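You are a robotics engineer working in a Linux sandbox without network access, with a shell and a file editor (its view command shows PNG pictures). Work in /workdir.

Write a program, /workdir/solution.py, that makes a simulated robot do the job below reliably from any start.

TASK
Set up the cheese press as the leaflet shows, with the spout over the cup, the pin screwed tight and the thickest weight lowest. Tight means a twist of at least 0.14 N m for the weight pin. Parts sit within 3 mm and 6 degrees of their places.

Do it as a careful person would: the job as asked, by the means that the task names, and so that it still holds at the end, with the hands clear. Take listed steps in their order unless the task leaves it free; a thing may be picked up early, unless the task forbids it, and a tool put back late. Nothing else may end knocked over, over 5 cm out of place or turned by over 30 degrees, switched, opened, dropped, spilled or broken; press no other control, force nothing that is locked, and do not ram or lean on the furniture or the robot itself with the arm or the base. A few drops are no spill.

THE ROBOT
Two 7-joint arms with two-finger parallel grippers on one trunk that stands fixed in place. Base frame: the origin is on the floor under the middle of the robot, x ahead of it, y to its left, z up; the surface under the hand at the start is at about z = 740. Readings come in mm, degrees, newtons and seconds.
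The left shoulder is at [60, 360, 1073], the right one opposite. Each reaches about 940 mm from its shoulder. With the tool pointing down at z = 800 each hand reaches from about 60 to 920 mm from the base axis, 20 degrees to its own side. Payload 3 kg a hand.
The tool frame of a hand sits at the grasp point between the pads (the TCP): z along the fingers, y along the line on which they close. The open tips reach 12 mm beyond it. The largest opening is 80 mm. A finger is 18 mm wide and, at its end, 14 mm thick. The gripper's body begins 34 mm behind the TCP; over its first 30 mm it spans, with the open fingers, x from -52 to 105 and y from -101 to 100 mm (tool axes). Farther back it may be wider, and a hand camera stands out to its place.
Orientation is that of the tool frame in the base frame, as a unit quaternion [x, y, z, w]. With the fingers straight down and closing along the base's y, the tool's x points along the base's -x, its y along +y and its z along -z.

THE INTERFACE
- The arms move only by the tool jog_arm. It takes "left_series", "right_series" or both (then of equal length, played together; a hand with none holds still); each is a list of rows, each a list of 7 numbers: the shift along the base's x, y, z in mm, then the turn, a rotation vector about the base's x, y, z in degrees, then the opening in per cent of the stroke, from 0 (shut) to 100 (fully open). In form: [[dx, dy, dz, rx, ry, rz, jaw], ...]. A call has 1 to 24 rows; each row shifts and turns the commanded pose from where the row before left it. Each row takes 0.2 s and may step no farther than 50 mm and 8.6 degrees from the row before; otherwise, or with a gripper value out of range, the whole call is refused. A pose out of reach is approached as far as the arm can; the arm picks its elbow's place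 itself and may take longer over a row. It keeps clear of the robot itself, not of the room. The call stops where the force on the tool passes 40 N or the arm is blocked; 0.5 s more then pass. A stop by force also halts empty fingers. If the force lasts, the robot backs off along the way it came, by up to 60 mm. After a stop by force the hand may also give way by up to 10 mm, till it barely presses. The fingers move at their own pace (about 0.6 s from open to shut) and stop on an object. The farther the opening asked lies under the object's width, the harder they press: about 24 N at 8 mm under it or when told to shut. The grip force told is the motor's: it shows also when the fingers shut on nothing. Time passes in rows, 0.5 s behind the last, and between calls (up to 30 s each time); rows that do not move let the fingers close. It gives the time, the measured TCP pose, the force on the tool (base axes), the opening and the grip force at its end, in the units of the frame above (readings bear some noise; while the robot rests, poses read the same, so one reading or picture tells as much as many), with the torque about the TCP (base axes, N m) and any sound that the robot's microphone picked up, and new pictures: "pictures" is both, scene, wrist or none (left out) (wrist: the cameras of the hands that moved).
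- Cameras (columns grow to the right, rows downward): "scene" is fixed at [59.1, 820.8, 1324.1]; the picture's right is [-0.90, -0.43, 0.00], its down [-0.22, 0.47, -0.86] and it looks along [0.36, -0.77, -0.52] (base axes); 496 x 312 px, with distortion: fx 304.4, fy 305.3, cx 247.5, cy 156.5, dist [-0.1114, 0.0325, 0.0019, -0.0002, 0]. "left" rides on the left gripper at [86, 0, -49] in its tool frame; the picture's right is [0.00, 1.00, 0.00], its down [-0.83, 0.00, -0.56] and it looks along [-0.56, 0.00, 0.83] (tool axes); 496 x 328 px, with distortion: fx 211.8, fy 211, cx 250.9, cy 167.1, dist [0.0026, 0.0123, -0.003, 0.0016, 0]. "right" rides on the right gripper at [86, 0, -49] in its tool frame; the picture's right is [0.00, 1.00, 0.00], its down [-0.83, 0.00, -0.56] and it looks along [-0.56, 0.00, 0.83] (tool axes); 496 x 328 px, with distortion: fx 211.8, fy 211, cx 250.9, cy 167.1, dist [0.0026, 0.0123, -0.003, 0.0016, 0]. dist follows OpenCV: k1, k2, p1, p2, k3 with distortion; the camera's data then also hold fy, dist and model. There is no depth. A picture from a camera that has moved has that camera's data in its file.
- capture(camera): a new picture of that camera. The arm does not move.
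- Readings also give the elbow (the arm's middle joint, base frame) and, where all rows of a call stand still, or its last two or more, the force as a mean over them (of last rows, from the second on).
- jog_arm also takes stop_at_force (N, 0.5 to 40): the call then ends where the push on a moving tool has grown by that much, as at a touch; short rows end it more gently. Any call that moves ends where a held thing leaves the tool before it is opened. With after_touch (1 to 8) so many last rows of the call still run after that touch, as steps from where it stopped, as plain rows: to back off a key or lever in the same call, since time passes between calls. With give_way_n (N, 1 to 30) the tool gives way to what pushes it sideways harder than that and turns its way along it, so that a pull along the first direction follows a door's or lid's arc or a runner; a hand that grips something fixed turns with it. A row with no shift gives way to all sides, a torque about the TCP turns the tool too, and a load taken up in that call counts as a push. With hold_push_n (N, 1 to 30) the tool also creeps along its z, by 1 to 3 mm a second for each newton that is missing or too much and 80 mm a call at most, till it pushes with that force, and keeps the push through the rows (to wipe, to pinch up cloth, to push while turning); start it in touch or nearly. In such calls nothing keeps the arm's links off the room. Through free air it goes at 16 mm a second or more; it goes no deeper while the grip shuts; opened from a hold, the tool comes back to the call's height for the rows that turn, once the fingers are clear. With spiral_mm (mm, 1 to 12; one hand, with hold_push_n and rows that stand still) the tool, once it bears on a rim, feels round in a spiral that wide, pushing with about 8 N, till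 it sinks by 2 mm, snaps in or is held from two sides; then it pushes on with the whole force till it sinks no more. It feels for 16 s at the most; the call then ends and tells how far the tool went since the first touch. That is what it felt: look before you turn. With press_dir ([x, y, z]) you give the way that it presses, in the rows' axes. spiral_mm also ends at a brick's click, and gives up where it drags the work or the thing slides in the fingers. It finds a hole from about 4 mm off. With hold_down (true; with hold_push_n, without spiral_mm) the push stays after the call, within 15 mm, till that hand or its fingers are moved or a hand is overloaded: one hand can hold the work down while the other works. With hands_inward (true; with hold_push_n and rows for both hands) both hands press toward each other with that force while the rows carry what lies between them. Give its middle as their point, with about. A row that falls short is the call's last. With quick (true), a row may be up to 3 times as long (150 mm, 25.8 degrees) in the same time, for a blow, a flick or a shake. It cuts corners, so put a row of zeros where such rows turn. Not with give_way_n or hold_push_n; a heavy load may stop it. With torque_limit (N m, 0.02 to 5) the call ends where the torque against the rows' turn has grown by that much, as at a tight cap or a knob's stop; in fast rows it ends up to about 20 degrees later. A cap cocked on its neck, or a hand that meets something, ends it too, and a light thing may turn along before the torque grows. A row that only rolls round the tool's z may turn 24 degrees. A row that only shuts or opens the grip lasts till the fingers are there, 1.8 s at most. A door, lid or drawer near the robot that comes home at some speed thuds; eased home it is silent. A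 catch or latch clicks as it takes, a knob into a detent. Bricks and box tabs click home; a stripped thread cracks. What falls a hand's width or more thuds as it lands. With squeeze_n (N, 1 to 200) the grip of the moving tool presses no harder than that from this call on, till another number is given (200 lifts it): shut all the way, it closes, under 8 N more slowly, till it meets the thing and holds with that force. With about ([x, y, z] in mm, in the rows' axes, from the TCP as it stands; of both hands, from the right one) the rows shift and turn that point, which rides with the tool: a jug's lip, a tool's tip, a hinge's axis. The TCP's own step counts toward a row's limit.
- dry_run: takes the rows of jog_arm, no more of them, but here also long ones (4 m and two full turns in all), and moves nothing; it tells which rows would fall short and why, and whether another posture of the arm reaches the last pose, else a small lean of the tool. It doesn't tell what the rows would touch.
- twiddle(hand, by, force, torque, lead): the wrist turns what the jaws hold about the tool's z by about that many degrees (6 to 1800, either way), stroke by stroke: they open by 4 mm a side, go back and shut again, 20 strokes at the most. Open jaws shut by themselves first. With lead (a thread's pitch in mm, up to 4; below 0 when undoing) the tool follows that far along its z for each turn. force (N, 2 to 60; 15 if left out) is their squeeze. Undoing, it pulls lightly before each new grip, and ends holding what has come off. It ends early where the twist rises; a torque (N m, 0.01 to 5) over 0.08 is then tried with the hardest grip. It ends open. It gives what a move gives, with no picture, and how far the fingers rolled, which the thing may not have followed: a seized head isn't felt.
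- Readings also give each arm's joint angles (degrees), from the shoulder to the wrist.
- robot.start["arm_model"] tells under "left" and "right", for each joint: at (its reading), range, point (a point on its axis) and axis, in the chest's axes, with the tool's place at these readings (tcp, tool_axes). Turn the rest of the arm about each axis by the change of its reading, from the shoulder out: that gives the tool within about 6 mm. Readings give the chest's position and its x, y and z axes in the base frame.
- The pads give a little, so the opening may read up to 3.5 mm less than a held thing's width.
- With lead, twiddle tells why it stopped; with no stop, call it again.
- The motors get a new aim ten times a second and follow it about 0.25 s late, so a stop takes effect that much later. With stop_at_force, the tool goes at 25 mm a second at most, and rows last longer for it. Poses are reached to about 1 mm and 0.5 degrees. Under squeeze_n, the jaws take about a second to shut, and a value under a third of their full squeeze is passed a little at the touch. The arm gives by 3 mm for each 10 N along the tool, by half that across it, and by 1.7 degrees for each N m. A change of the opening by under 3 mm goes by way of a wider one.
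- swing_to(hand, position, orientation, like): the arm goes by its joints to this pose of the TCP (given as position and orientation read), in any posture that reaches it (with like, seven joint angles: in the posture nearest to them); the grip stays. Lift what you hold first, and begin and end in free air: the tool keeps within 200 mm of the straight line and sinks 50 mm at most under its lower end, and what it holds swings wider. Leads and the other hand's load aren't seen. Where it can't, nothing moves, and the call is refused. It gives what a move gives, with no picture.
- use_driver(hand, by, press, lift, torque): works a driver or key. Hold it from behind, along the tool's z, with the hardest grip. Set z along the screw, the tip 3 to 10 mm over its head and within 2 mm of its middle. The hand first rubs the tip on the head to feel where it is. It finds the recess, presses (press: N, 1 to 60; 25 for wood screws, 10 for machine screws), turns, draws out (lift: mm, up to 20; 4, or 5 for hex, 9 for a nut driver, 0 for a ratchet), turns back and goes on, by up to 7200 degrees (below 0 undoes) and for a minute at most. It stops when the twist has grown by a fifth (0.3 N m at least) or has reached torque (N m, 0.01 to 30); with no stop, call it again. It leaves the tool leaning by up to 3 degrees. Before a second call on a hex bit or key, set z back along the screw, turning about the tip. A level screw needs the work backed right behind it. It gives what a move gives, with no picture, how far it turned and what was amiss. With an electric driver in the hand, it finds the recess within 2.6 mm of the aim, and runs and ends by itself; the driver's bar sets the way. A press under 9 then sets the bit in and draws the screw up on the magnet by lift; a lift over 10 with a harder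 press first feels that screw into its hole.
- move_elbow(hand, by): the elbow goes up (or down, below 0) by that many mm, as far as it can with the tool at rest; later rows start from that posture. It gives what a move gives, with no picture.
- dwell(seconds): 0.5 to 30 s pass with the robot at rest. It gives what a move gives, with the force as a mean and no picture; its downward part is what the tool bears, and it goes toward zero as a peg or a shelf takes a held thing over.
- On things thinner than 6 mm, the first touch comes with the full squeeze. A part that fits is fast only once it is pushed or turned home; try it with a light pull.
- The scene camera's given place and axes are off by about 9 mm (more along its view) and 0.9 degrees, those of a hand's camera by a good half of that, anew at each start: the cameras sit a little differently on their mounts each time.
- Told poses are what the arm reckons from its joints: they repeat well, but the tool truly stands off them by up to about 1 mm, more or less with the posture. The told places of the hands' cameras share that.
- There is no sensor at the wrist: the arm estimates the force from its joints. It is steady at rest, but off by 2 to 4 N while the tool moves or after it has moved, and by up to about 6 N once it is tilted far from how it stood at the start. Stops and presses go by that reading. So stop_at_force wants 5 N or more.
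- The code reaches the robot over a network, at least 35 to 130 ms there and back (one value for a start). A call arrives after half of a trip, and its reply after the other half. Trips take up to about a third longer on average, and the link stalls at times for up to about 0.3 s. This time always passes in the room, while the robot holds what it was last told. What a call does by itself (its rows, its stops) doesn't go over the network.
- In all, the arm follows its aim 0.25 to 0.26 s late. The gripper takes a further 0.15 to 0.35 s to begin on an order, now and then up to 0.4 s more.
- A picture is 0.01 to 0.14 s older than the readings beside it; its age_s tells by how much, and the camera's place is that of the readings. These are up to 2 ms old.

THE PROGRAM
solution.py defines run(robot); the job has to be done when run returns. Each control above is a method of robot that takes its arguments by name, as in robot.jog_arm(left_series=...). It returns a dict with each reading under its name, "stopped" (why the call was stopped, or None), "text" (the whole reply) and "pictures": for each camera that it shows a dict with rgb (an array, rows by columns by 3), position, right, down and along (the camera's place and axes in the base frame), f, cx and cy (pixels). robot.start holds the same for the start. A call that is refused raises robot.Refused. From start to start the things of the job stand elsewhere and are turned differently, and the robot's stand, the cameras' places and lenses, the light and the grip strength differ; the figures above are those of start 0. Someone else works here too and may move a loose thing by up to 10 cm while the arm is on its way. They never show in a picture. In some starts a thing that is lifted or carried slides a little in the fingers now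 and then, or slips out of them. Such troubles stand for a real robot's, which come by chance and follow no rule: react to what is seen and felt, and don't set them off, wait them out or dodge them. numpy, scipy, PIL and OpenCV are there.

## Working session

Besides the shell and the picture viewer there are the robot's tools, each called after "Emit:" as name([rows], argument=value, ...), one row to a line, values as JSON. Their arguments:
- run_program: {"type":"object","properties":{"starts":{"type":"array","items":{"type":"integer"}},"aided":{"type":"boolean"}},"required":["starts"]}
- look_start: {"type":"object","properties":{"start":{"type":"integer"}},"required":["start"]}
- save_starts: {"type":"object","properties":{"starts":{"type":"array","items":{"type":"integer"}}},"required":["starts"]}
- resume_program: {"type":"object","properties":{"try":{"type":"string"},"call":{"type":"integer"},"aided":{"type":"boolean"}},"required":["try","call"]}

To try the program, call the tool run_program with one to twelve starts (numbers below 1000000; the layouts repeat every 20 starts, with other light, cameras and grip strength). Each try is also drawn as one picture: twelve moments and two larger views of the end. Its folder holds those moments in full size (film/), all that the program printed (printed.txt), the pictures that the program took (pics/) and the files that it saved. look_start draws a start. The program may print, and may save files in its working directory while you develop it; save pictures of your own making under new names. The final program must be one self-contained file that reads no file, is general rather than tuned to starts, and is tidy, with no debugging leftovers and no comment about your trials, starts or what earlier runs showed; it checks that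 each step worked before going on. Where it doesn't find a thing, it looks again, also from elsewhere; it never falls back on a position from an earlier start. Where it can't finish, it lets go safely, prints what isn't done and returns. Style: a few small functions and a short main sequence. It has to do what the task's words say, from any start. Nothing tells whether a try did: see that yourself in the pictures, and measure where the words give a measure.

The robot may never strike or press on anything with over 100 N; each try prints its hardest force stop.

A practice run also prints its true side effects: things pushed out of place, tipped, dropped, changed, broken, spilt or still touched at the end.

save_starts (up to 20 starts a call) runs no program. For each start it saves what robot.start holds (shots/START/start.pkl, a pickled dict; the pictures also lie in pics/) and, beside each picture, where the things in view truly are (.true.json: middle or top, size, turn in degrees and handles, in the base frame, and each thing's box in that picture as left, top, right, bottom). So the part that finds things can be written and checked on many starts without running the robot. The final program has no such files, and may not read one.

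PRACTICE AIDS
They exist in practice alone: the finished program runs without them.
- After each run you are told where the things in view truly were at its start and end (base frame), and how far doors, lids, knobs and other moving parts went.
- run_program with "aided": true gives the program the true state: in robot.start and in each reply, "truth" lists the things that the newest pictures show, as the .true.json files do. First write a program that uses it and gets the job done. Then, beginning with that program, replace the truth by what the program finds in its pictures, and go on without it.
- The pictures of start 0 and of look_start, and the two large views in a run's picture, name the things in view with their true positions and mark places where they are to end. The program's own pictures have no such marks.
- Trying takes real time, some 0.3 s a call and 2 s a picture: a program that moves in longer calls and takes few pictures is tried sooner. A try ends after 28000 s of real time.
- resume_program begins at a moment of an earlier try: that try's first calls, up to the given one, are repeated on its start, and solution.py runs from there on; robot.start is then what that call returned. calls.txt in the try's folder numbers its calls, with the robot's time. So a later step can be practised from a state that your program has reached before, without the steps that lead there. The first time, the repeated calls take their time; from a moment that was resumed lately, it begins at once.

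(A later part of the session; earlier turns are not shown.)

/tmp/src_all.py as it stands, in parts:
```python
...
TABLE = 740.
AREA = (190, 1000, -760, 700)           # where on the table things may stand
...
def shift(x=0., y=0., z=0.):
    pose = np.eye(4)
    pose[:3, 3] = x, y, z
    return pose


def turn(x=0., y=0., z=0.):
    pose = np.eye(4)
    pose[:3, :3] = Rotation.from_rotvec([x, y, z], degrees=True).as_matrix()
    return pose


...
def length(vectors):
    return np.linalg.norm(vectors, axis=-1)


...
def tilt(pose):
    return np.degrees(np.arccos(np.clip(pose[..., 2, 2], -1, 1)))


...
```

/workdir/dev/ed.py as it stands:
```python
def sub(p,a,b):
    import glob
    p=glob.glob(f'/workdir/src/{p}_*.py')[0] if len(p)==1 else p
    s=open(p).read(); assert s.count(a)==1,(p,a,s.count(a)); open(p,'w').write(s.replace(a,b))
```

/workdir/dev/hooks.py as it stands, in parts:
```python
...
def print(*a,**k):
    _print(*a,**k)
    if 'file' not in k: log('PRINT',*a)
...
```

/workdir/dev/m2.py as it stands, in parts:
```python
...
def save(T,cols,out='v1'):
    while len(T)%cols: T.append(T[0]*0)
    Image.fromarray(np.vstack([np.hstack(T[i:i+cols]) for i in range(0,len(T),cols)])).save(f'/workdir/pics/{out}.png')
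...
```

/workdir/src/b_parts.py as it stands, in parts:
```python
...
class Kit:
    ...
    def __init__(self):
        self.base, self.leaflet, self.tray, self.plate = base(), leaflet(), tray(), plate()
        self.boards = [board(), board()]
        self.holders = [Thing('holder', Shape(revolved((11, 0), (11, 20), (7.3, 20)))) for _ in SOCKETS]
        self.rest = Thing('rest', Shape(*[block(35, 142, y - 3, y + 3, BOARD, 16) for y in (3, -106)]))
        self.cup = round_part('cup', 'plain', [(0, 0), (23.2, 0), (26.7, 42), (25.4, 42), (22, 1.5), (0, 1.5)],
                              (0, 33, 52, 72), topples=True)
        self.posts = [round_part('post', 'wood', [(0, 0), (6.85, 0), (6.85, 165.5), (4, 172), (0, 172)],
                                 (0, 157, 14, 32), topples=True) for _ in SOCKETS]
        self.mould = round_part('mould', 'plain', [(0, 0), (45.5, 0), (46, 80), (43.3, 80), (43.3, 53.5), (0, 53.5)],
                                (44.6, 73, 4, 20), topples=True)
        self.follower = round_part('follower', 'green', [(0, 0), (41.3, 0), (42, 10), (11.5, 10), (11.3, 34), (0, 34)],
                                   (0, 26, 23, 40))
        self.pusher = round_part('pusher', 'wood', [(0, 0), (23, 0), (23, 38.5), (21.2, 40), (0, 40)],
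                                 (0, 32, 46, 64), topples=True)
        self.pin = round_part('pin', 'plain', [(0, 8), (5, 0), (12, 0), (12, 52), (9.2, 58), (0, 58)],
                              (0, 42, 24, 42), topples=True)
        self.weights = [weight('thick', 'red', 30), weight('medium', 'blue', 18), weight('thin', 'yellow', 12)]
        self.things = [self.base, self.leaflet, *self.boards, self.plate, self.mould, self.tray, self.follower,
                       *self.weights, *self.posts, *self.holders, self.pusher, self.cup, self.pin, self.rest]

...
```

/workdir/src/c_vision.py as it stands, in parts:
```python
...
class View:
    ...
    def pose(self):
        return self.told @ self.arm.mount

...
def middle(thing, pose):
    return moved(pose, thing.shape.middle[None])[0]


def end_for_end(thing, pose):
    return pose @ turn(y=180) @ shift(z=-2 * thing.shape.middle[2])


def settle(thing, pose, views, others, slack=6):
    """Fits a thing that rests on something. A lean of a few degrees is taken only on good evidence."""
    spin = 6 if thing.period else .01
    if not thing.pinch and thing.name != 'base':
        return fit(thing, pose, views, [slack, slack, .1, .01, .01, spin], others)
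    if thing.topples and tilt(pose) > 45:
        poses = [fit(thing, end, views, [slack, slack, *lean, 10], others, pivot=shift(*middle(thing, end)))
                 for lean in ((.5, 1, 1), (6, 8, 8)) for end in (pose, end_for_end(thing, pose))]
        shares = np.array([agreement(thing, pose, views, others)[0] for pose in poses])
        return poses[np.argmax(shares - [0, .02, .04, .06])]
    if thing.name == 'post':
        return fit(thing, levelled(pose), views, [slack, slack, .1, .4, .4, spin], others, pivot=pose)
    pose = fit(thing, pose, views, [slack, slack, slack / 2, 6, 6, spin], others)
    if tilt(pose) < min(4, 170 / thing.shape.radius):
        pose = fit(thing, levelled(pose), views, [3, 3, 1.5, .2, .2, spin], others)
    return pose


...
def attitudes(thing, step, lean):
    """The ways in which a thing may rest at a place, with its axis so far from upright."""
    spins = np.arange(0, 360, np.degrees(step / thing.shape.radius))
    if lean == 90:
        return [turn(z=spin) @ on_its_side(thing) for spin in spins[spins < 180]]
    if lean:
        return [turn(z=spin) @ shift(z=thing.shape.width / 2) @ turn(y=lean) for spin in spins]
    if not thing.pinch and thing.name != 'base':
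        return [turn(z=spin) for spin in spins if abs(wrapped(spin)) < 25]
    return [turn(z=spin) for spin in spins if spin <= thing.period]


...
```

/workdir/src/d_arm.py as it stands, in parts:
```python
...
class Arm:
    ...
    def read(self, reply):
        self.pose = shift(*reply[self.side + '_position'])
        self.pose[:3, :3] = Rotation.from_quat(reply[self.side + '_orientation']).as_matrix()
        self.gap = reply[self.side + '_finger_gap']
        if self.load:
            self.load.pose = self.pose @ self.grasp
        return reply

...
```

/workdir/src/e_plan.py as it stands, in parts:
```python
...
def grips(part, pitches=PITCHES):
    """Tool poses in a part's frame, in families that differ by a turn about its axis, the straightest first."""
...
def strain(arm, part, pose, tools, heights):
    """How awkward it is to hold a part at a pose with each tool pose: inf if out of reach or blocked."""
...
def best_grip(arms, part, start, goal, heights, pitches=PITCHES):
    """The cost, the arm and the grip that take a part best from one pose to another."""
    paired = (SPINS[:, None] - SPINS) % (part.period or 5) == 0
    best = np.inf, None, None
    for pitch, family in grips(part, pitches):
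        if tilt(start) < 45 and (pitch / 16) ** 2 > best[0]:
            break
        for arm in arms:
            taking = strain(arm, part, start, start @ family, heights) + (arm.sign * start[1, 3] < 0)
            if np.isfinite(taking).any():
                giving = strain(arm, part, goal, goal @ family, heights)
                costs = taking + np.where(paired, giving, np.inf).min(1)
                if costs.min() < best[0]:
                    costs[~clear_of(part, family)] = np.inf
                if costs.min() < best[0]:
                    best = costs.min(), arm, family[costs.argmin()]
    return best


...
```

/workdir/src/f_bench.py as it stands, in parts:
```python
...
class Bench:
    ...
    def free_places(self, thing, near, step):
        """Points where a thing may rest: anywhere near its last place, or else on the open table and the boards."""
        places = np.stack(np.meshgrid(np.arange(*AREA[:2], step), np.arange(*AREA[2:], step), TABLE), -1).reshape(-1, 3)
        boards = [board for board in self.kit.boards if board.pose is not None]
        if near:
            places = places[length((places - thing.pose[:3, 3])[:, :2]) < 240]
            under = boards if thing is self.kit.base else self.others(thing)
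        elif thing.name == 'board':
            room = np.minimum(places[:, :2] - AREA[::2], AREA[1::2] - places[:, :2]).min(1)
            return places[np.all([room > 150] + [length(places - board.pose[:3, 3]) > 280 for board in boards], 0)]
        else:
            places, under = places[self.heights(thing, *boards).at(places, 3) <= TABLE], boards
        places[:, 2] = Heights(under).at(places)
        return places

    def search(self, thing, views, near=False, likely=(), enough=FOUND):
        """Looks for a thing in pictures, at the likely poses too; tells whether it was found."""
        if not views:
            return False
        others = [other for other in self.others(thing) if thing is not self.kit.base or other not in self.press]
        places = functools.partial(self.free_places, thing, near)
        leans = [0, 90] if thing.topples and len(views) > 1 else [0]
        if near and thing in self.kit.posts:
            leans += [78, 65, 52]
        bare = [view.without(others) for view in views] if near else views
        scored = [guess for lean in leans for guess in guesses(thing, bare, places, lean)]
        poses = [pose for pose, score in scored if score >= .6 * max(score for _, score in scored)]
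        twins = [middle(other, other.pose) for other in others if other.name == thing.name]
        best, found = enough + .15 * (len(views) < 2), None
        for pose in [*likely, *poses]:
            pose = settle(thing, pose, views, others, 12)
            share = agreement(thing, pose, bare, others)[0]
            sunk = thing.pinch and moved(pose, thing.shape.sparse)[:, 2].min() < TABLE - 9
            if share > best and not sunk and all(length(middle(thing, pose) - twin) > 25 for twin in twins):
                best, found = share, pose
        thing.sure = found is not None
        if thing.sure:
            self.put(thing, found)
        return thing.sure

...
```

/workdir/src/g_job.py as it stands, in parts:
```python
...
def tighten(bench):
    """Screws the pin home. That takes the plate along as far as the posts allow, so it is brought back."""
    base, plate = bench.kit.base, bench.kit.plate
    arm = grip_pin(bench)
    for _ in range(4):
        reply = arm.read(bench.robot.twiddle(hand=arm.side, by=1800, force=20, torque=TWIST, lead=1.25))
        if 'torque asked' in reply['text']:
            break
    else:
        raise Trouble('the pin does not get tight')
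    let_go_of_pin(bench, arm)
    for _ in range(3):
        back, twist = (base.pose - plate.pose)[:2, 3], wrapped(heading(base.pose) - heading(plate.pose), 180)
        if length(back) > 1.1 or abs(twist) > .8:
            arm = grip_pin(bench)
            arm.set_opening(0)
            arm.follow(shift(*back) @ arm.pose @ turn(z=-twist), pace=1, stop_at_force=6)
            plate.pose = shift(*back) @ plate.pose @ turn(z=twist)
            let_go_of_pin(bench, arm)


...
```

Emit:
run_program(starts=[100,101,102,103,104,105,106,107,108,109])

```text
start 100: the program ran to its end; ended at 968 s after 467 calls; force stops 0; side effects: none; picture: runs/023_start100/film.png
truly, at the start (base frame, mm): press base middle [487.0, -44.0, 767.0], turned -100.0 degrees; guide post middle [593.0, -231.0, 834.0], turned -92.0 degrees; guide post middle [591.0, -286.0, 834.0], turned -92.0 degrees; guide post middle [588.0, -341.0, 834.0], turned -92.0 degrees; guide post middle [586.0, -396.0, 834.0], turned -92.0 degrees; drip tray middle [347.0, 185.0, 758.0], turned -90.0 degrees; filled cheese mould middle [317.0, 414.0, 788.0], turned 135.0 degrees; mould follower middle [347.0, -318.0, 765.0], turned -14.0 degrees; pusher block middle [491.0, -384.0, 768.0], turned 163.0 degrees; press plate middle [527.0, 264.0, 780.0], turned -80.0 degrees; thick weight middle [489.0, -264.0, 763.0], turned -51.0 degrees; medium weight middle [293.0, -30.0, 749.0], turned 95.0 degrees; thin weight middle [298.0, -526.0, 751.0], turned 175.0 degrees; whey cup middle [466.0, -531.0, 765.0], turned -159.0 degrees; weight pin middle [399.0, -420.0, 777.0], turned 113.0 degrees; parts board middle [463.0, -346.0, 754.0], turned -92.0 degrees
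truly, at the end (base frame, mm): press base middle [487.0, -44.0, 767.0], turned -100.0 degrees; guide post middle [580.0, 14.0, 854.0], turned -89.0 degrees; guide post middle [552.0, -133.0, 854.0], turned -112.0 degrees; guide post middle [464.0, -116.0, 854.0], turned -67.0 degrees; guide post middle [491.0, 31.0, 854.0], turned 1.0 degrees; drip tray middle [503.0, -48.0, 800.0], turned -101.0 degrees; filled cheese mould middle [521.0, -52.0, 834.0], turned 95.0 degrees; pusher block middle [522.0, -53.0, 879.0], turned -134.0 degrees; press plate middle [522.0, -52.0, 922.0], turned -101.0 degrees; thick weight middle [522.0, -51.0, 928.0], turned -52.0 degrees; medium weight middle [522.0, -52.0, 952.0], turned 75.0 degrees; thin weight middle [522.0, -53.0, 967.0], turned -97.0 degrees; whey cup middle [419.0, -31.0, 765.0], turned -75.0 degrees; weight pin middle [522.0, -52.0, 962.0], turned 158.0 degrees; parts board middle [463.0, -346.0, 754.0], turned -92.0 degrees
The press is set up.

start 101: the program ran to its end; ended at 1025 s after 468 calls; force stops 0; side effects: none; picture: runs/023_start101/film.png
truly, at the start (base frame, mm): press base middle [573.0, -31.0, 767.0], turned -88.0 degrees; guide post middle [668.0, -196.0, 834.0], turned -91.0 degrees; guide post middle [666.0, -251.0, 834.0], turned -91.0 degrees; guide post middle [665.0, -306.0, 834.0], turned -91.0 degrees; guide post middle [664.0, -361.0, 834.0], turned -91.0 degrees; drip tray middle [467.0, 154.0, 758.0], turned 86.0 degrees; filled cheese mould middle [524.0, 410.0, 788.0], turned -156.0 degrees; mould follower middle [557.0, -208.0, 765.0], turned -91.0 degrees; pusher block middle [532.0, -452.0, 768.0], turned -67.0 degrees; press plate middle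 [647.0, 206.0, 780.0], turned -92.0 degrees; thick weight middle [467.0, -299.0, 763.0], turned -17.0 degrees; medium weight middle [402.0, -126.0, 754.0], turned -104.0 degrees; thin weight middle [373.0, -314.0, 754.0], turned 79.0 degrees; whey cup middle [441.0, -442.0, 769.0], turned -54.0 degrees; weight pin middle [701.0, -521.0, 752.0], turned -177.0 degrees; parts board middle [559.0, 254.0, 748.0], turned -92.0 degrees
truly, at the end (base frame, mm): press base middle [573.0, -31.0, 767.0], turned -88.0 degrees; guide post middle [650.0, 47.0, 854.0], turned -100.0 degrees; guide post middle [655.0, -103.0, 854.0], turned -100.0 degrees; guide post middle [560.0, 44.0, 854.0], turned -98.0 degrees; guide post middle [565.0, -106.0, 854.0], turned -55.0 degrees; drip tray middle [589.0, -31.0, 800.0], turned -88.0 degrees; filled cheese mould middle [607.0, -30.0, 834.0], turned 137.0 degrees; press plate middle [607.0, -30.0, 922.0], turned -88.0 degrees; thick weight middle [607.0, -30.0, 928.0], turned 5.0 degrees; medium weight middle [608.0, -30.0, 952.0], turned -152.0 degrees; thin weight middle [607.0, -30.0, 967.0], turned 101.0 degrees; whey cup middle [503.0, -34.0, 765.0], turned -38.0 degrees; weight pin middle [607.0, -30.0, 962.0], turned -74.0 degrees
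The press is set up.

start 102: the program ran to its end; ended at 990 s after 476 calls; force stops 0; side effects: none; picture: runs/023_start102/film.png
truly, at the start (base frame, mm): press base middle [587.0, 77.0, 767.0], turned -87.0 degrees; guide post middle [665.0, -93.0, 834.0], turned -90.0 degrees; guide post middle [665.0, -148.0, 834.0], turned -90.0 degrees; guide post middle [665.0, -203.0, 834.0], turned -90.0 degrees; guide post middle [665.0, -258.0, 834.0], turned -90.0 degrees; drip tray middle [435.0, 293.0, 758.0], turned 8.0 degrees; filled cheese mould middle [412.0, 531.0, 788.0], turned 26.0 degrees; mould follower middle [528.0, -162.0, 765.0], turned -81.0 degrees; pusher block middle [393.0, -342.0, 768.0], turned 164.0 degrees; press plate middle [647.0, 430.0, 777.0], turned 147.0 degrees; thick weight middle [645.0, -455.0, 755.0], turned -137.0 degrees; medium weight middle [481.0, -363.0, 757.0], turned 156.0 degrees; thin weight middle [601.0, -304.0, 754.0], turned -73.0 degrees; whey cup middle [799.0, -237.0, 761.0], turned 167.0 degrees; weight pin middle [617.0, -218.0, 777.0], turned -93.0 degrees; parts board middle [550.0, 370.0, 748.0], turned -92.0 degrees
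truly, at the end (base frame, mm): press base middle [587.0, 77.0, 767.0], turned -87.0 degrees; guide post middle [663.0, 157.0, 854.0], turned -98.0 degrees; guide post middle [671.0, 7.0, 854.0], turned -98.0 degrees; guide post middle [581.0, 2.0, 854.0], turned -76.0 degrees; guide post middle [573.0, 152.0, 854.0], turned -76.0 degrees; drip tray middle [604.0, 79.0, 800.0], turned -87.0 degrees; filled cheese mould middle [622.0, 79.0, 834.0], turned -138.0 degrees; press plate middle [622.0, 80.0, 922.0], turned 93.0 degrees; thick weight middle [622.0, 79.0, 928.0], turned -90.0 degrees; medium weight middle [622.0, 80.0, 952.0], turned -166.0 degrees; thin weight middle [622.0, 81.0, 967.0], turned -40.0 degrees; whey cup middle [518.0, 73.0, 765.0], turned 141.0 degrees; weight pin middle [622.0, 80.0, 962.0], turned -70.0 degrees; parts board middle [550.0, 370.0, 748.0], turned -92.0 degrees
The press is set up.

start 103: the program ran to its end; ended at 948 s after 473 calls; force stops 0; side effects: none; picture: runs/023_start103/film.png
truly, at the start (base frame, mm): press base middle [668.0, -32.0, 767.0], turned -90.0 degrees; guide post middle [767.0, -202.0, 834.0], turned -90.0 degrees; guide post middle [767.0, -257.0, 834.0], turned -90.0 degrees; guide post middle [767.0, -312.0, 834.0], turned -90.0 degrees; guide post middle [767.0, -367.0, 834.0], turned -90.0 degrees; drip tray middle [520.0, 180.0, 758.0], turned 132.0 degrees; filled cheese mould middle [494.0, 385.0, 788.0], turned 121.0 degrees; mould follower middle [678.0, -239.0, 765.0], turned 6.0 degrees; pusher block middle [594.0, -502.0, 765.0], turned 179.0 degrees; press plate middle [729.0, 203.0, 780.0], turned -94.0 degrees; thick weight middle [657.0, -344.0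, 763.0], turned -12.0 degrees; medium weight middle [483.0, -158.0, 756.0], turned -108.0 degrees; thin weight middle [470.0, -384.0, 754.0], turned 83.0 degrees; whey cup middle [458.0, -291.0, 766.0], turned -83.0 degrees; weight pin middle [910.0, -439.0, 769.0], turned -142.0 degrees; parts board middle [642.0, -322.0, 754.0], turned -90.0 degrees
truly, at the end (base frame, mm): press base middle [668.0, -32.0, 767.0], turned -90.0 degrees; guide post middle [747.0, -107.0, 854.0], turned -79.0 degrees; guide post middle [747.0, 43.0, 854.0], turned -102.0 degrees; guide post middle [657.0, 43.0, 854.0], turned -101.0 degrees; guide post middle [657.0, -107.0, 854.0], turned -60.0 degrees; drip tray middle [684.0, -31.0, 800.0], turned -90.0 degrees; filled cheese mould middle [702.0, -32.0, 834.0], turned 67.0 degrees; mould follower middle [703.0, -32.0, 866.0], turned 85.0 degrees; pusher block middle [703.0, -33.0, 879.0], turned -22.0 degrees; press plate middle [702.0, -32.0, 922.0], turned -90.0 degrees; thick weight middle [703.0, -31.0, 928.0], turned 12.0 degrees; medium weight middle [703.0, -31.0, 952.0], turned 173.0 degrees; thin weight middle [703.0, -31.0, 967.0], turned 157.0 degrees; whey cup middle [598.0, -32.0, 765.0], turned -87.0 degrees; weight pin middle [702.0, -32.0, 962.0], turned -112.0 degrees
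The press is set up.

start 104: the program ran to its end; ended at 936 s after 454 calls; force stops 0; side effects: none; picture: runs/023_start104/film.png
truly, at the start (base frame, mm): press base middle [644.0, 55.0, 767.0], turned -90.0 degrees; guide post middle [767.0, -102.0, 834.0], turned -90.0 degrees; guide post middle [767.0, -157.0, 834.0], turned -90.0 degrees; guide post middle [767.0, -212.0, 834.0], turned -90.0 degrees; guide post middle [767.0, -267.0, 834.0], turned -90.0 degrees; drip tray middle [559.0, 328.0, 758.0], turned 66.0 degrees; filled cheese mould middle [561.0, 503.0, 788.0], turned 80.0 degrees; mould follower middle [657.0, -117.0, 765.0], turned -90.0 degrees; pusher block middle [724.0, -323.0, 768.0], turned -32.0 degrees; press plate middle [755.0, 285.0, 780.0], turned 83.0 degrees; thick weight middle [567.0, -358.0, 763.0], turned 148.0 degrees; medium weight middle [555.0, -225.0, 757.0], turned 31.0 degrees; thin weight middle [474.0, -309.0, 754.0], turned -174.0 degrees; whey cup middle [810.0, -440.0, 761.0], turned -20.0 degrees; weight pin middle [693.0, -434.0, 769.0], turned -27.0 degrees; parts board middle [642.0, -222.0, 754.0], turned -90.0 degrees
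truly, at the end (base frame, mm): press base middle [644.0, 55.0, 767.0], turned -90.0 degrees; guide post middle [633.0, 130.0, 854.0], turned -104.0 degrees; guide post middle [633.0, -20.0, 854.0], turned -78.0 degrees; guide post middle [723.0, -20.0, 854.0], turned -101.0 degrees; guide post middle [723.0, 130.0, 854.0], turned -101.0 degrees; drip tray middle [660.0, 55.0, 800.0], turned -90.0 degrees; filled cheese mould middle [678.0, 55.0, 834.0], turned -3.0 degrees; press plate middle [678.0, 55.0, 922.0], turned 89.0 degrees; thick weight middle [678.0, 55.0, 928.0], turned -178.0 degrees; medium weight middle [678.0, 56.0, 952.0], turned 50.0 degrees; thin weight middle [678.0, 55.0, 967.0], turned -145.0 degrees; whey cup middle [574.0, 53.0, 765.0], turned -9.0 degrees; weight pin middle [678.0, 55.0, 962.0], turned 13.0 degrees
The press is set up.

start 105: the program ran to its end; ended at 1098 s after 529 calls; force stops 0; side effects: none; picture: runs/023_start105/film.png
truly, at the start (base frame, mm): press base middle [631.0, -122.0, 767.0], turned -87.0 degrees; guide post middle [706.0, -295.0, 834.0], turned -90.0 degrees; guide post middle [706.0, -350.0, 834.0], turned -90.0 degrees; guide post middle [706.0, -405.0, 834.0], turned -90.0 degrees; guide post middle [706.0, -460.0, 834.0], turned -90.0 degrees; drip tray middle [500.0, 100.0, 758.0], turned -88.0 degrees; filled cheese mould middle [569.0, 310.0, 788.0], turned 14.0 degrees; mould follower middle [607.0, -363.0, 765.0], turned 93.0 degrees; pusher block middle [843.0, -410.0, 760.0], turned -133.0 degrees; press plate middle [666.0, 145.0, 780.0], turned -88.0 degrees; thick weight middle [496.0, -404.0, 763.0], turned -132.0 degrees; medium weight middle [467.0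, -165.0, 749.0], turned -41.0 degrees; thin weight middle [554.0, -649.0, 746.0], turned -39.0 degrees; whey cup middle [613.0, -508.0, 769.0], turned -108.0 degrees; weight pin middle [822.0, -545.0, 769.0], turned -159.0 degrees; parts board middle [581.0, -415.0, 754.0], turned -90.0 degrees
truly, at the end (base frame, mm): press base middle [631.0, -122.0, 767.0], turned -87.0 degrees; guide post middle [706.0, -43.0, 854.0], turned -98.0 degrees; guide post middle [715.0, -192.0, 854.0], turned -120.0 degrees; guide post middle [625.0, -198.0, 854.0], turned -75.0 degrees; guide post middle [616.0, -48.0, 854.0], turned -26.0 degrees; drip tray middle [648.0, -121.0, 800.0], turned -86.0 degrees; filled cheese mould middle [667.0, -121.0, 834.0], turned -86.0 degrees; mould follower middle [667.0, -122.0, 866.0], turned -174.0 degrees; press plate middle [665.0, -121.0, 922.0], turned -87.0 degrees; thick weight middle [666.0, -121.0, 928.0], turned -104.0 degrees; medium weight middle [666.0, -121.0, 952.0], turned -43.0 degrees; thin weight middle [666.0, -121.0, 967.0], turned 24.0 degrees; whey cup middle [562.0, -127.0, 765.0], turned -84.0 degrees; weight pin middle [665.0, -121.0, 962.0], turned -121.0 degrees; parts board middle [581.0, -415.0, 754.0], turned -90.0 degrees
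The press is set up.

start 106: the program ran to its end; ended at 1091 s after 551 calls; force stops 0; side effects: none; picture: runs/023_start106/film.png
truly, at the start (base frame, mm): press base middle [470.0, -128.0, 767.0], turned -1.0 degrees; guide post middle [617.0, -302.0, 834.0], turned -90.0 degrees; guide post middle [617.0, -357.0, 834.0], turned -90.0 degrees; guide post middle [617.0, -412.0, 834.0], turned -90.0 degrees; guide post middle [617.0, -467.0, 834.0], turned -90.0 degrees; drip tray middle [419.0, 91.0, 758.0], turned -7.0 degrees; filled cheese mould middle [493.0, 310.0, 788.0], turned -179.0 degrees; mould follower middle [686.0, -648.0, 757.0], turned 131.0 degrees; pusher block middle [470.0, -284.0, 768.0], turned 86.0 degrees; press plate middle [598.0, 144.0, 780.0], turned -84.0 degrees; thick weight middle [345.0, -499.0, 763.0], turned 95.0 degrees; medium weight middle [435.0, -401.0, 757.0], turned 61.0 degrees; thin weight middle [425.0, -648.0, 746.0], turned 107.0 degrees; whey cup middle [564.0, -387.0, 769.0], turned -107.0 degrees; weight pin middle [706.0, -425.0, 769.0], turned -138.0 degrees; parts board middle [504.0, 180.0, 748.0], turned -84.0 degrees
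truly, at the end (base frame, mm): press base middle [470.0, -128.0, 767.0], turned -1.0 degrees; guide post middle [397.0, -47.0, 854.0], turned -80.0 degrees; guide post middle [547.0, -51.0, 854.0], turned -102.0 degrees; guide post middle [395.0, -137.0, 854.0], turned -13.0 degrees; guide post middle [545.0, -141.0, 854.0], turned -58.0 degrees; drip tray middle [471.0, -112.0, 800.0], turned -1.0 degrees; filled cheese mould middle [471.0, -94.0, 834.0], turned 149.0 degrees; mould follower middle [471.0, -94.0, 866.0], turned 119.0 degrees; pusher block middle [471.0, -94.0, 879.0], turned 35.0 degrees; press plate middle [471.0, -94.0, 922.0], turned 179.0 degrees; thick weight middle [470.0, -94.0, 928.0], turned 154.0 degrees; medium weight middle [471.0, -94.0, 952.0], turned 92.0 degrees; thin weight middle [471.0, -94.0, 967.0], turned -123.0 degrees; whey cup middle [468.0, -198.0, 765.0], turned -28.0 degrees; weight pin middle [471.0, -94.0, 962.0], turned -109.0 degrees; parts board middle [492.0, -422.0, 754.0], turned -90.0 degrees
pusher: it slipped out of the fingers
pusher: it slipped out of the fingers
thin weight: it slipped out of the fingers
The press is set up.

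start 107: the program ran to its end; ended at 995 s after 481 calls; force stops 0; side effects: none; picture: runs/023_start107/film.png
truly, at the start (base frame, mm): press base middle [549.0, 26.0, 767.0], turned -88.0 degrees; guide post middle [608.0, -142.0, 834.0], turned -90.0 degrees; guide post middle [608.0, -197.0, 834.0], turned -90.0 degrees; guide post middle [608.0, -252.0, 834.0], turned -90.0 degrees; guide post middle [607.0, -307.0, 834.0], turned -90.0 degrees; drip tray middle [430.0, 231.0, 758.0], turned -93.0 degrees; filled cheese mould middle [452.0, 492.0, 787.0], turned 115.0 degrees; mould follower middle [498.0, -156.0, 765.0], turned -90.0 degrees; pusher block middle [470.0, -293.0, 768.0], turned 38.0 degrees; press plate middle [600.0, 264.0, 780.0], turned -93.0 degrees; thick weight middle [362.0, -117.0, 763.0], turned 75.0 degrees; medium weight middle [359.0, 40.0, 749.0], turned -72.0 degrees; thin weight middle [442.0, -371.0, 754.0], turned 178.0 degrees; whey cup middle [560.0, -454.0, 761.0], turned 148.0 degrees; weight pin middle [476.0, -477.0, 769.0], turned -89.0 degrees; parts board middle [512.0, 313.0, 748.0], turned -93.0 degrees
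truly, at the end (base frame, mm): press base middle [549.0, 26.0, 767.0], turned -88.0 degrees; guide post middle [631.0, -46.0, 854.0], turned -101.0 degrees; guide post middle [537.0, 101.0, 854.0], turned -79.0 degrees; guide post middle [541.0, -49.0, 854.0], turned -77.0 degrees; guide post middle [627.0, 104.0, 854.0], turned -89.0 degrees; drip tray middle [565.0, 25.0, 800.0], turned -88.0 degrees; filled cheese mould middle [584.0, 27.0, 834.0], turned -72.0 degrees; press plate middle [585.0, 28.0, 922.0], turned -89.0 degrees; thick weight middle [585.0, 29.0, 928.0], turned 71.0 degrees; medium weight middle [585.0, 29.0, 952.0], turned -60.0 degrees; thin weight middle [585.0, 29.0, 967.0], turned -146.0 degrees; whey cup middle [480.0, 24.0, 765.0], turned 166.0 degrees; weight pin middle [585.0, 28.0, 962.0], turned -38.0 degrees
The press is set up.

start 108: the program ran to its end; ended at 1108 s after 515 calls; force stops 0; side effects: none; picture: runs/023_start108/film.png
truly, at the start (base frame, mm): press base middle [670.0, 32.0, 767.0], turned -87.0 degrees; guide post middle [767.0, -152.0, 834.0], turned -90.0 degrees; guide post middle [767.0, -207.0, 834.0], turned -90.0 degrees; guide post middle [767.0, -262.0, 834.0], turned -90.0 degrees; guide post middle [767.0, -317.0, 834.0], turned -90.0 degrees; drip tray middle [538.0, 273.0, 758.0], turned 57.0 degrees; filled cheese mould middle [588.0, 485.0, 788.0], turned -62.0 degrees; mould follower middle [883.0, -322.0, 757.0], turned 124.0 degrees; pusher block middle [607.0, -144.0, 768.0], turned 75.0 degrees; press plate middle [724.0, 278.0, 780.0], turned -96.0 degrees; thick weight middle [459.0, -441.0, 760.0], turned 27.0 degrees; medium weight middle [497.0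, 51.0, 749.0], turned 58.0 degrees; thin weight middle [738.0, -478.0, 746.0], turned -1.0 degrees; whey cup middle [828.0, -496.0, 761.0], turned 27.0 degrees; weight pin middle [626.0, -482.0, 752.0], turned -180.0 degrees; parts board middle [640.0, 332.0, 748.0], turned -96.0 degrees
truly, at the end (base frame, mm): press base middle [670.0, 32.0, 767.0], turned -87.0 degrees; guide post middle [745.0, 111.0, 854.0], turned -98.0 degrees; guide post middle [754.0, -39.0, 854.0], turned -101.0 degrees; guide post middle [656.0, 106.0, 854.0], turned -99.0 degrees; guide post middle [664.0, -43.0, 854.0], turned -76.0 degrees; drip tray middle [687.0, 33.0, 800.0], turned -87.0 degrees; filled cheese mould middle [705.0, 33.0, 834.0], turned 176.0 degrees; press plate middle [705.0, 35.0, 922.0], turned -87.0 degrees; thick weight middle [706.0, 34.0, 928.0], turned 20.0 degrees; medium weight middle [705.0, 34.0, 952.0], turned 66.0 degrees; thin weight middle [706.0, 34.0, 967.0], turned 108.0 degrees; whey cup middle [601.0, 28.0, 765.0], turned 47.0 degrees; weight pin middle [705.0, 35.0, 962.0], turned -8.0 degrees
thin weight: it slipped out of the fingers
The press is set up.

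start 109: the program ran to its end; ended at 951 s after 281 calls; force stops 0; side effects: none; picture: runs/023_start109/film.png
truly, at the start (base frame, mm): press base middle [518.0, -82.0, 767.0], turned -90.0 degrees; guide post middle [617.0, -252.0, 834.0], turned -90.0 degrees; guide post middle [617.0, -307.0, 834.0], turned -90.0 degrees; guide post middle [617.0, -362.0, 834.0], turned -90.0 degrees; guide post middle [617.0, -417.0, 834.0], turned -90.0 degrees; drip tray middle [379.0, 124.0, 758.0], turned -20.0 degrees; filled cheese mould middle [416.0, 364.0, 788.0], turned -98.0 degrees; mould follower middle [688.0, -430.0, 762.0], turned -89.0 degrees; pusher block middle [367.0, -261.0, 768.0], turned 28.0 degrees; press plate middle [573.0, 155.0, 780.0], turned -92.0 degrees; thick weight middle [368.0, -401.0, 763.0], turned 62.0 degrees; medium weight middle [543.0, -236.0, 757.0], turned 72.0 degrees; thin weight middle [485.0, -574.0, 746.0], turned -74.0 degrees; whey cup middle [626.0, -609.0, 761.0], turned 116.0 degrees; weight pin middle [576.0, -446.0, 777.0], turned 87.0 degrees; leaflet middle [802.0, -62.0, 873.0], turned -85.0 degrees
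truly, at the end (base frame, mm): press base middle [518.0, -82.0, 767.0], turned -90.0 degrees; guide post middle [617.0, -252.0, 834.0], turned -90.0 degrees; guide post middle [617.0, -307.0, 834.0], turned -90.0 degrees; guide post middle [617.0, -362.0, 834.0], turned -90.0 degrees; guide post middle [617.0, -417.0, 834.0], turned -90.0 degrees; drip tray middle [379.0, 124.0, 758.0], turned -20.0 degrees; filled cheese mould middle [416.0, 364.0, 788.0], turned -98.0 degrees; mould follower middle [688.0, -430.0, 762.0], turned -89.0 degrees; pusher block middle [367.0, -261.0, 768.0], turned 28.0 degrees; press plate middle [573.0, 155.0, 780.0], turned -92.0 degrees; thick weight middle [368.0, -401.0, 763.0], turned 62.0 degrees; medium weight middle [543.0, -236.0, 757.0], turned 72.0 degrees; thin weight middle [485.0, -574.0, 746.0], turned -74.0 degrees; whey cup middle [539.0, -747.0, 761.0], turned 134.0 degrees; weight pin middle [576.0, -446.0, 777.0], turned 87.0 degrees; parts board middle [492.0, -372.0, 754.0], turned -90.0 degrees
cup: it slipped out of the fingers
cup: the cup does not stay where it is seen
cup: the cup does not stay where it is seen
cup: the cup does not stay where it is seen
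cup: the cup does not stay where it is seen
cup: the cup does not stay where it is seen
Stopped: the cup could not be put in place. Not done: cup, post, post, post, post, tray, mould, follower, pusher, plate, pin, thick weight, medium weight, thin weight
```

View /workdir/runs/023_start109/film.png

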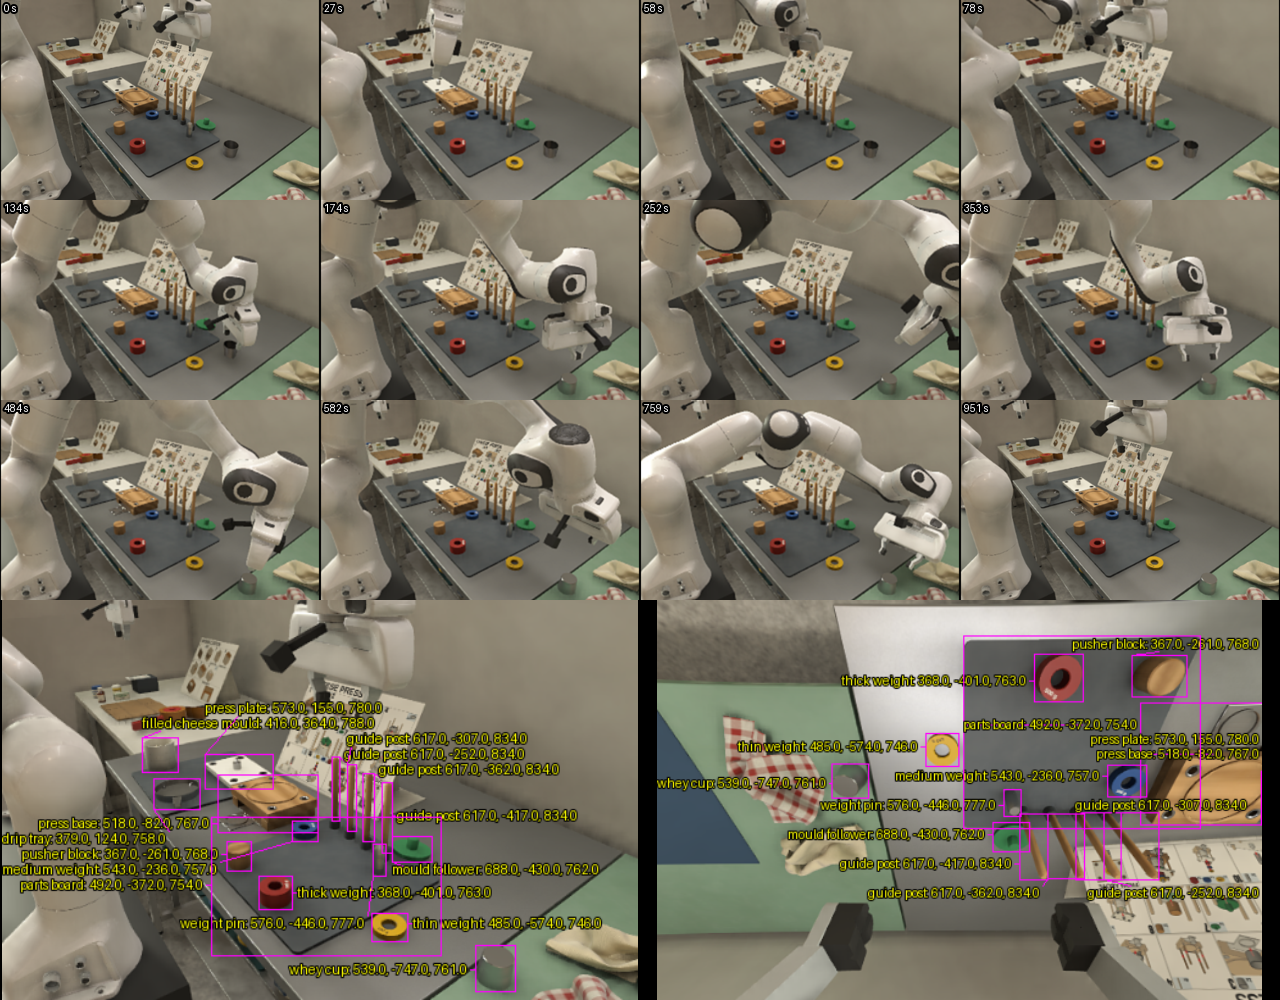

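```bash
cd /workdir; sed -n 38,110p runs/023_start109/calls.txt | tr '\n' ';'; ls runs/023_start109/pics | head -80 | tr '\n' ' '
```

```text
38 75.0 s jog_arm;39 75.1 s capture;40 77.9 s jog_arm;41 78.0 s capture;42 80.7 s jog_arm;43 80.7 s capture;44 111.5 s jog_arm;45 116.9 s jog_arm;46 119.7 s jog_arm;47 123.3 s jog_arm;48 123.4 s capture;49 124.3 s jog_arm;50 126.7 s jog_arm;51 129.1 s jog_arm;52 129.2 s capture;53 130.1 s jog_arm;54 132.7 s jog_arm;55 132.8 s capture;56 133.8 s jog_arm;57 135.9 s jog_arm;58 137.7 s jog_arm;59 139.4 s jog_arm;60 142.1 s jog_arm;61 143.7 s jog_arm;62 145.2 s jog_arm;63 147.2 s jog_arm;64 147.3 s capture;65 150.3 s jog_arm;66 150.4 s capture;67 153.5 s jog_arm;68 153.5 s capture;69 163.0 s jog_arm;70 165.2 s jog_arm;71 165.2 s capture;72 168.1 s jog_arm;73 168.2 s capture;74 170.8 s jog_arm;75 170.9 s capture;76 173.8 s jog_arm;77 173.8 s capture;78 176.3 s jog_arm;79 176.4 s capture;80 199.3 s jog_arm;81 202.7 s jog_arm;82 202.7 s capture;83 221.3 s jog_arm;84 221.3 s capture;85 223.9 s jog_arm;86 226.6 s jog_arm;87 226.7 s capture;88 229.8 s jog_arm;89 229.9 s capture;90 232.9 s jog_arm;91 233.0 s capture;92 251.6 s jog_arm;93 251.6 s capture;94 271.9 s jog_arm;95 274.0 s jog_arm;96 274.1 s capture;97 275.1 s jog_arm;98 275.9 s jog_arm;99 277.7 s jog_arm;100 277.8 s capture;101 280.6 s jog_arm;102 280.7 s capture;103 283.5 s jog_arm;104 283.6 s capture;105 286.2 s jog_arm;106 286.3 s capture;107 288.8 s jog_arm;108 288.8 s capture;109 317.9 s jog_arm;110 320.4 s jog_arm;000_left.json 000_left.png 000_right.json 000_right.png 000_scene.json 000_scene.png 007_left.json 007_left.png 010_left.json 010_left.png 012_left.json 012_left.png 015_left.json 015_left.png 020_right.json 020_right.png 022_right.json 022_right.png 025_right.json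 025_right.png 027_right.json 027_right.png 030_right.json 030_right.png 032_right.json 032_right.png 035_right.json 035_right.png 037_right.json 037_right.png 040_right.json 040_right.png 047_left.json 047_left.png 049_left.json 049_left.png 052_left.json 052_left.png 054_left.json 054_left.png 061_right.json 061_right.png 066_right.json 066_right.png 069_right.json 069_right.png 080_right.json 080_right.png 083_right.json 083_right.png 085_right.json 085_right.png 089_right.json 089_right.png 091_right.json 091_right.png 093_right.json 093_right.png 096_right.json 096_right.png 098_right.json 098_right.png 102_right.json 102_right.png 105_right.json 105_right.png 108_right.json 108_right.png 110_right.json 110_right.png 113_right.json 113_right.png 116_right.json 116_right.png 120_right.json 120_right.png 124_right.json 124_right.png 126_right.json 126_right.png 
```

```bash
cd /workdir && python3 - <<'EOF'
from PIL import Image
import glob
fs=sorted(glob.glob('runs/023_start109/pics/*_right.png'))[10:26]
print([f[-13:] for f in fs])
W=Image.new('RGB',(496*4,328*4))
for i,f in enumerate(fs): W.paste(Image.open(f).rotate(180),(i%4*496,i//4*328))
W.save('pics/v.png')
EOF
cat runs/023_start109/pics/080_right.json
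```

```text
['061_right.png', '066_right.png', '069_right.png', '080_right.png', '083_right.png', '085_right.png', '089_right.png', '091_right.png', '093_right.png', '096_right.png', '098_right.png', '102_right.png', '105_right.png', '108_right.png', '110_right.png', '113_right.png']
{"position": [577.1, -508.5, 1139.8], "right": [0.8981, 0.4397, -0.0013], "down": [0.4163, -0.8493, 0.3246], "along": [0.1416, -0.2921, -0.9459], "f": 211.8, "cx": 250.9, "cy": 167.1, "fy": 211.0, "dist": [0.0026, 0.0123, -0.003, 0.0016, 0], "model": "radial", "age_s": 0.13}
```

View /workdir/pics/v.png

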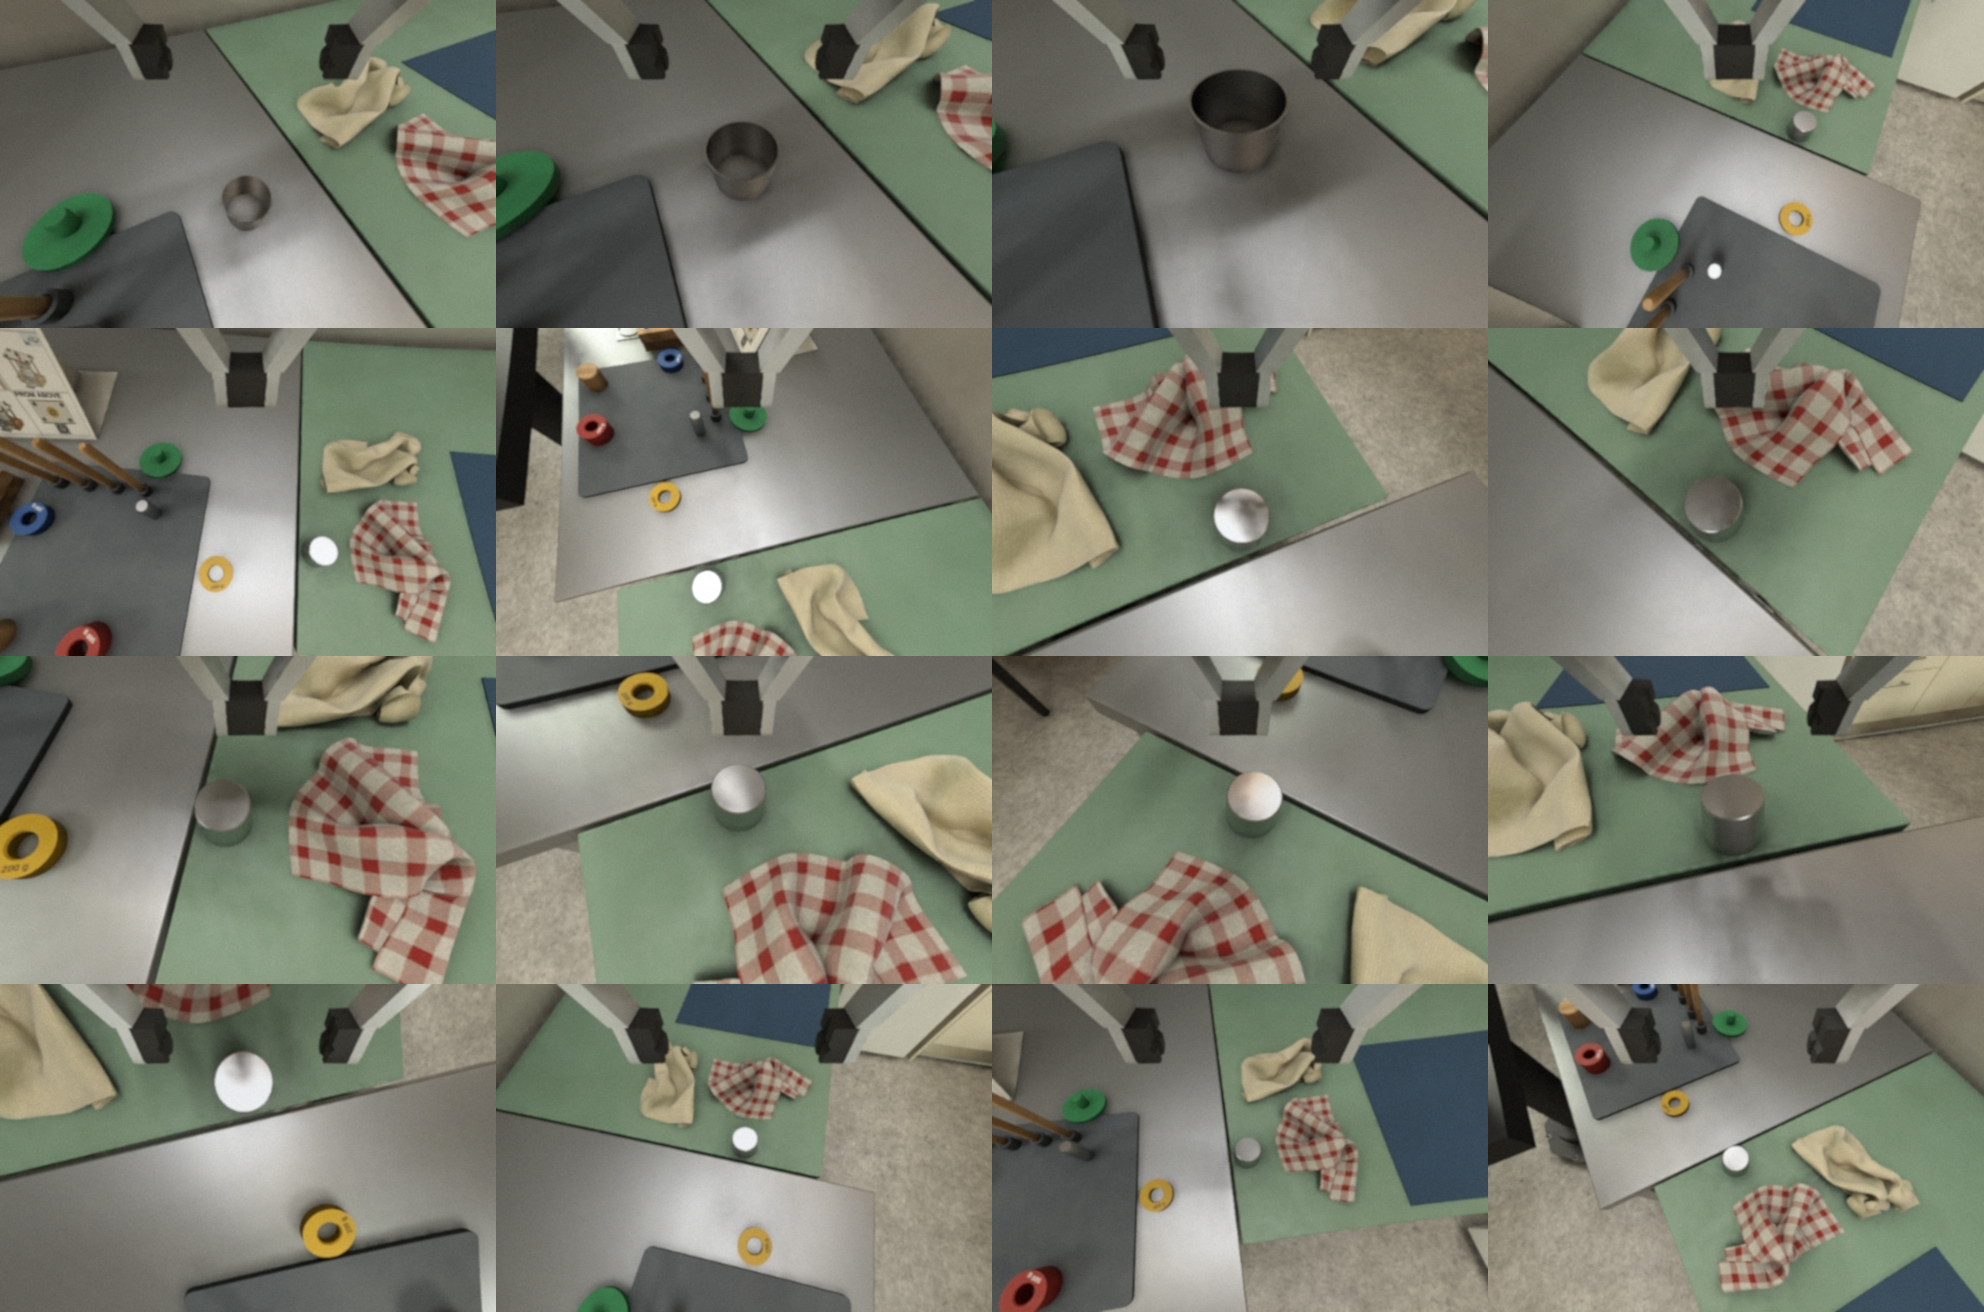

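```bash
cd /workdir && cat > /tmp/e1.py <<'EOF'
exec(open('/workdir/dev/ed.py').read())
sub('b',"""[(0, 0), (23, 0), (23, 38.5), (21.2, 40), (0, 40)],
                                 (0, 32, 46, 64), topples=True)""","""[(0, 25), (12, 25), (12, 0), (23, 0), (23, 38.5), (21.2, 40), (0, 40)],
                                 (0, 32, 46, 64), topples=True)""")
sub('c',"    if thing.topples and tilt(pose) > 45:\n","    if thing.topples and 45 < tilt(pose) < 135:\n")
sub('c',"""    if lean == 90:
""","""    if lean == 180:
        return [shift(z=2 * thing.shape.middle[2]) @ turn(y=180)]
    if lean == 90:
""")
sub('f',"""        if near and thing in self.kit.posts:
            leans += [78, 65, 52]
""","""        if near and thing in self.kit.posts:
            leans += [78, 65, 52]
        if thing.origins and thing in (self.kit.cup, self.kit.pusher):
            leans += [180]
""")
sub('f',"""        places = np.stack(np.meshgrid(np.arange(*AREA[:2], step), np.arange(*AREA[2:], step), TABLE), -1).reshape(-1, 3)
""","""        x0, x1, y0, y1 = np.repeat(thing.pose[:2, 3], 2) + [-240, 240, -240, 240] if near else AREA
        places = np.stack(np.meshgrid(np.arange(x0, x1, step), np.arange(y0, y1, step), TABLE), -1).reshape(-1, 3)
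""")
sub('e',"""    best = np.inf, None, None
    for pitch, family in grips(part, pitches):
        if tilt(start) < 45 and (pitch / 16) ** 2 > best[0]:
            break
        for arm in arms:
            taking = strain(arm, part, start, start @ family, heights) + (arm.sign * start[1, 3] < 0)
            if np.isfinite(taking).any():
                giving = strain(arm, part, goal, goal @ family, heights)
""","""    end = end_for_end(part, np.eye(4)) if tilt(start) > 135 else np.eye(4)      # upside down, it is taken by its foot
    best = np.inf, None, None
    for pitch, family in grips(part, pitches):
        if tilt(start) < 45 and (pitch / 16) ** 2 > best[0]:
            break
        for arm in arms:
            taking = strain(arm, part, start, start @ end @ family, heights) + (arm.sign * start[1, 3] < 0)
            if np.isfinite(taking).any():
                giving = strain(arm, part, goal, goal @ end @ family, heights)
""")
sub('e',"best = costs.min(), arm, family[costs.argmin()]","best = costs.min(), arm, end @ family[costs.argmin()]")
sub('g',"length(back) > 1.1 or","length(back) > .9 or")
EOF
python3 /tmp/e1.py; grep -l "pusher.*tilt [89][0-9]" runs/*/log.txt | head; grep -n "def end_for_end" -A2 src/c_vision.py
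```

```text
188:def end_for_end(thing, pose):
189-    return pose @ turn(y=180) @ shift(z=-2 * thing.shape.middle[2])
190-
```

Emit:
save_starts(starts=[109])

```text
shots/109: start.pkl, pics/000_scene.true.json, pics/000_right.true.json, pics/000_left.true.json
```

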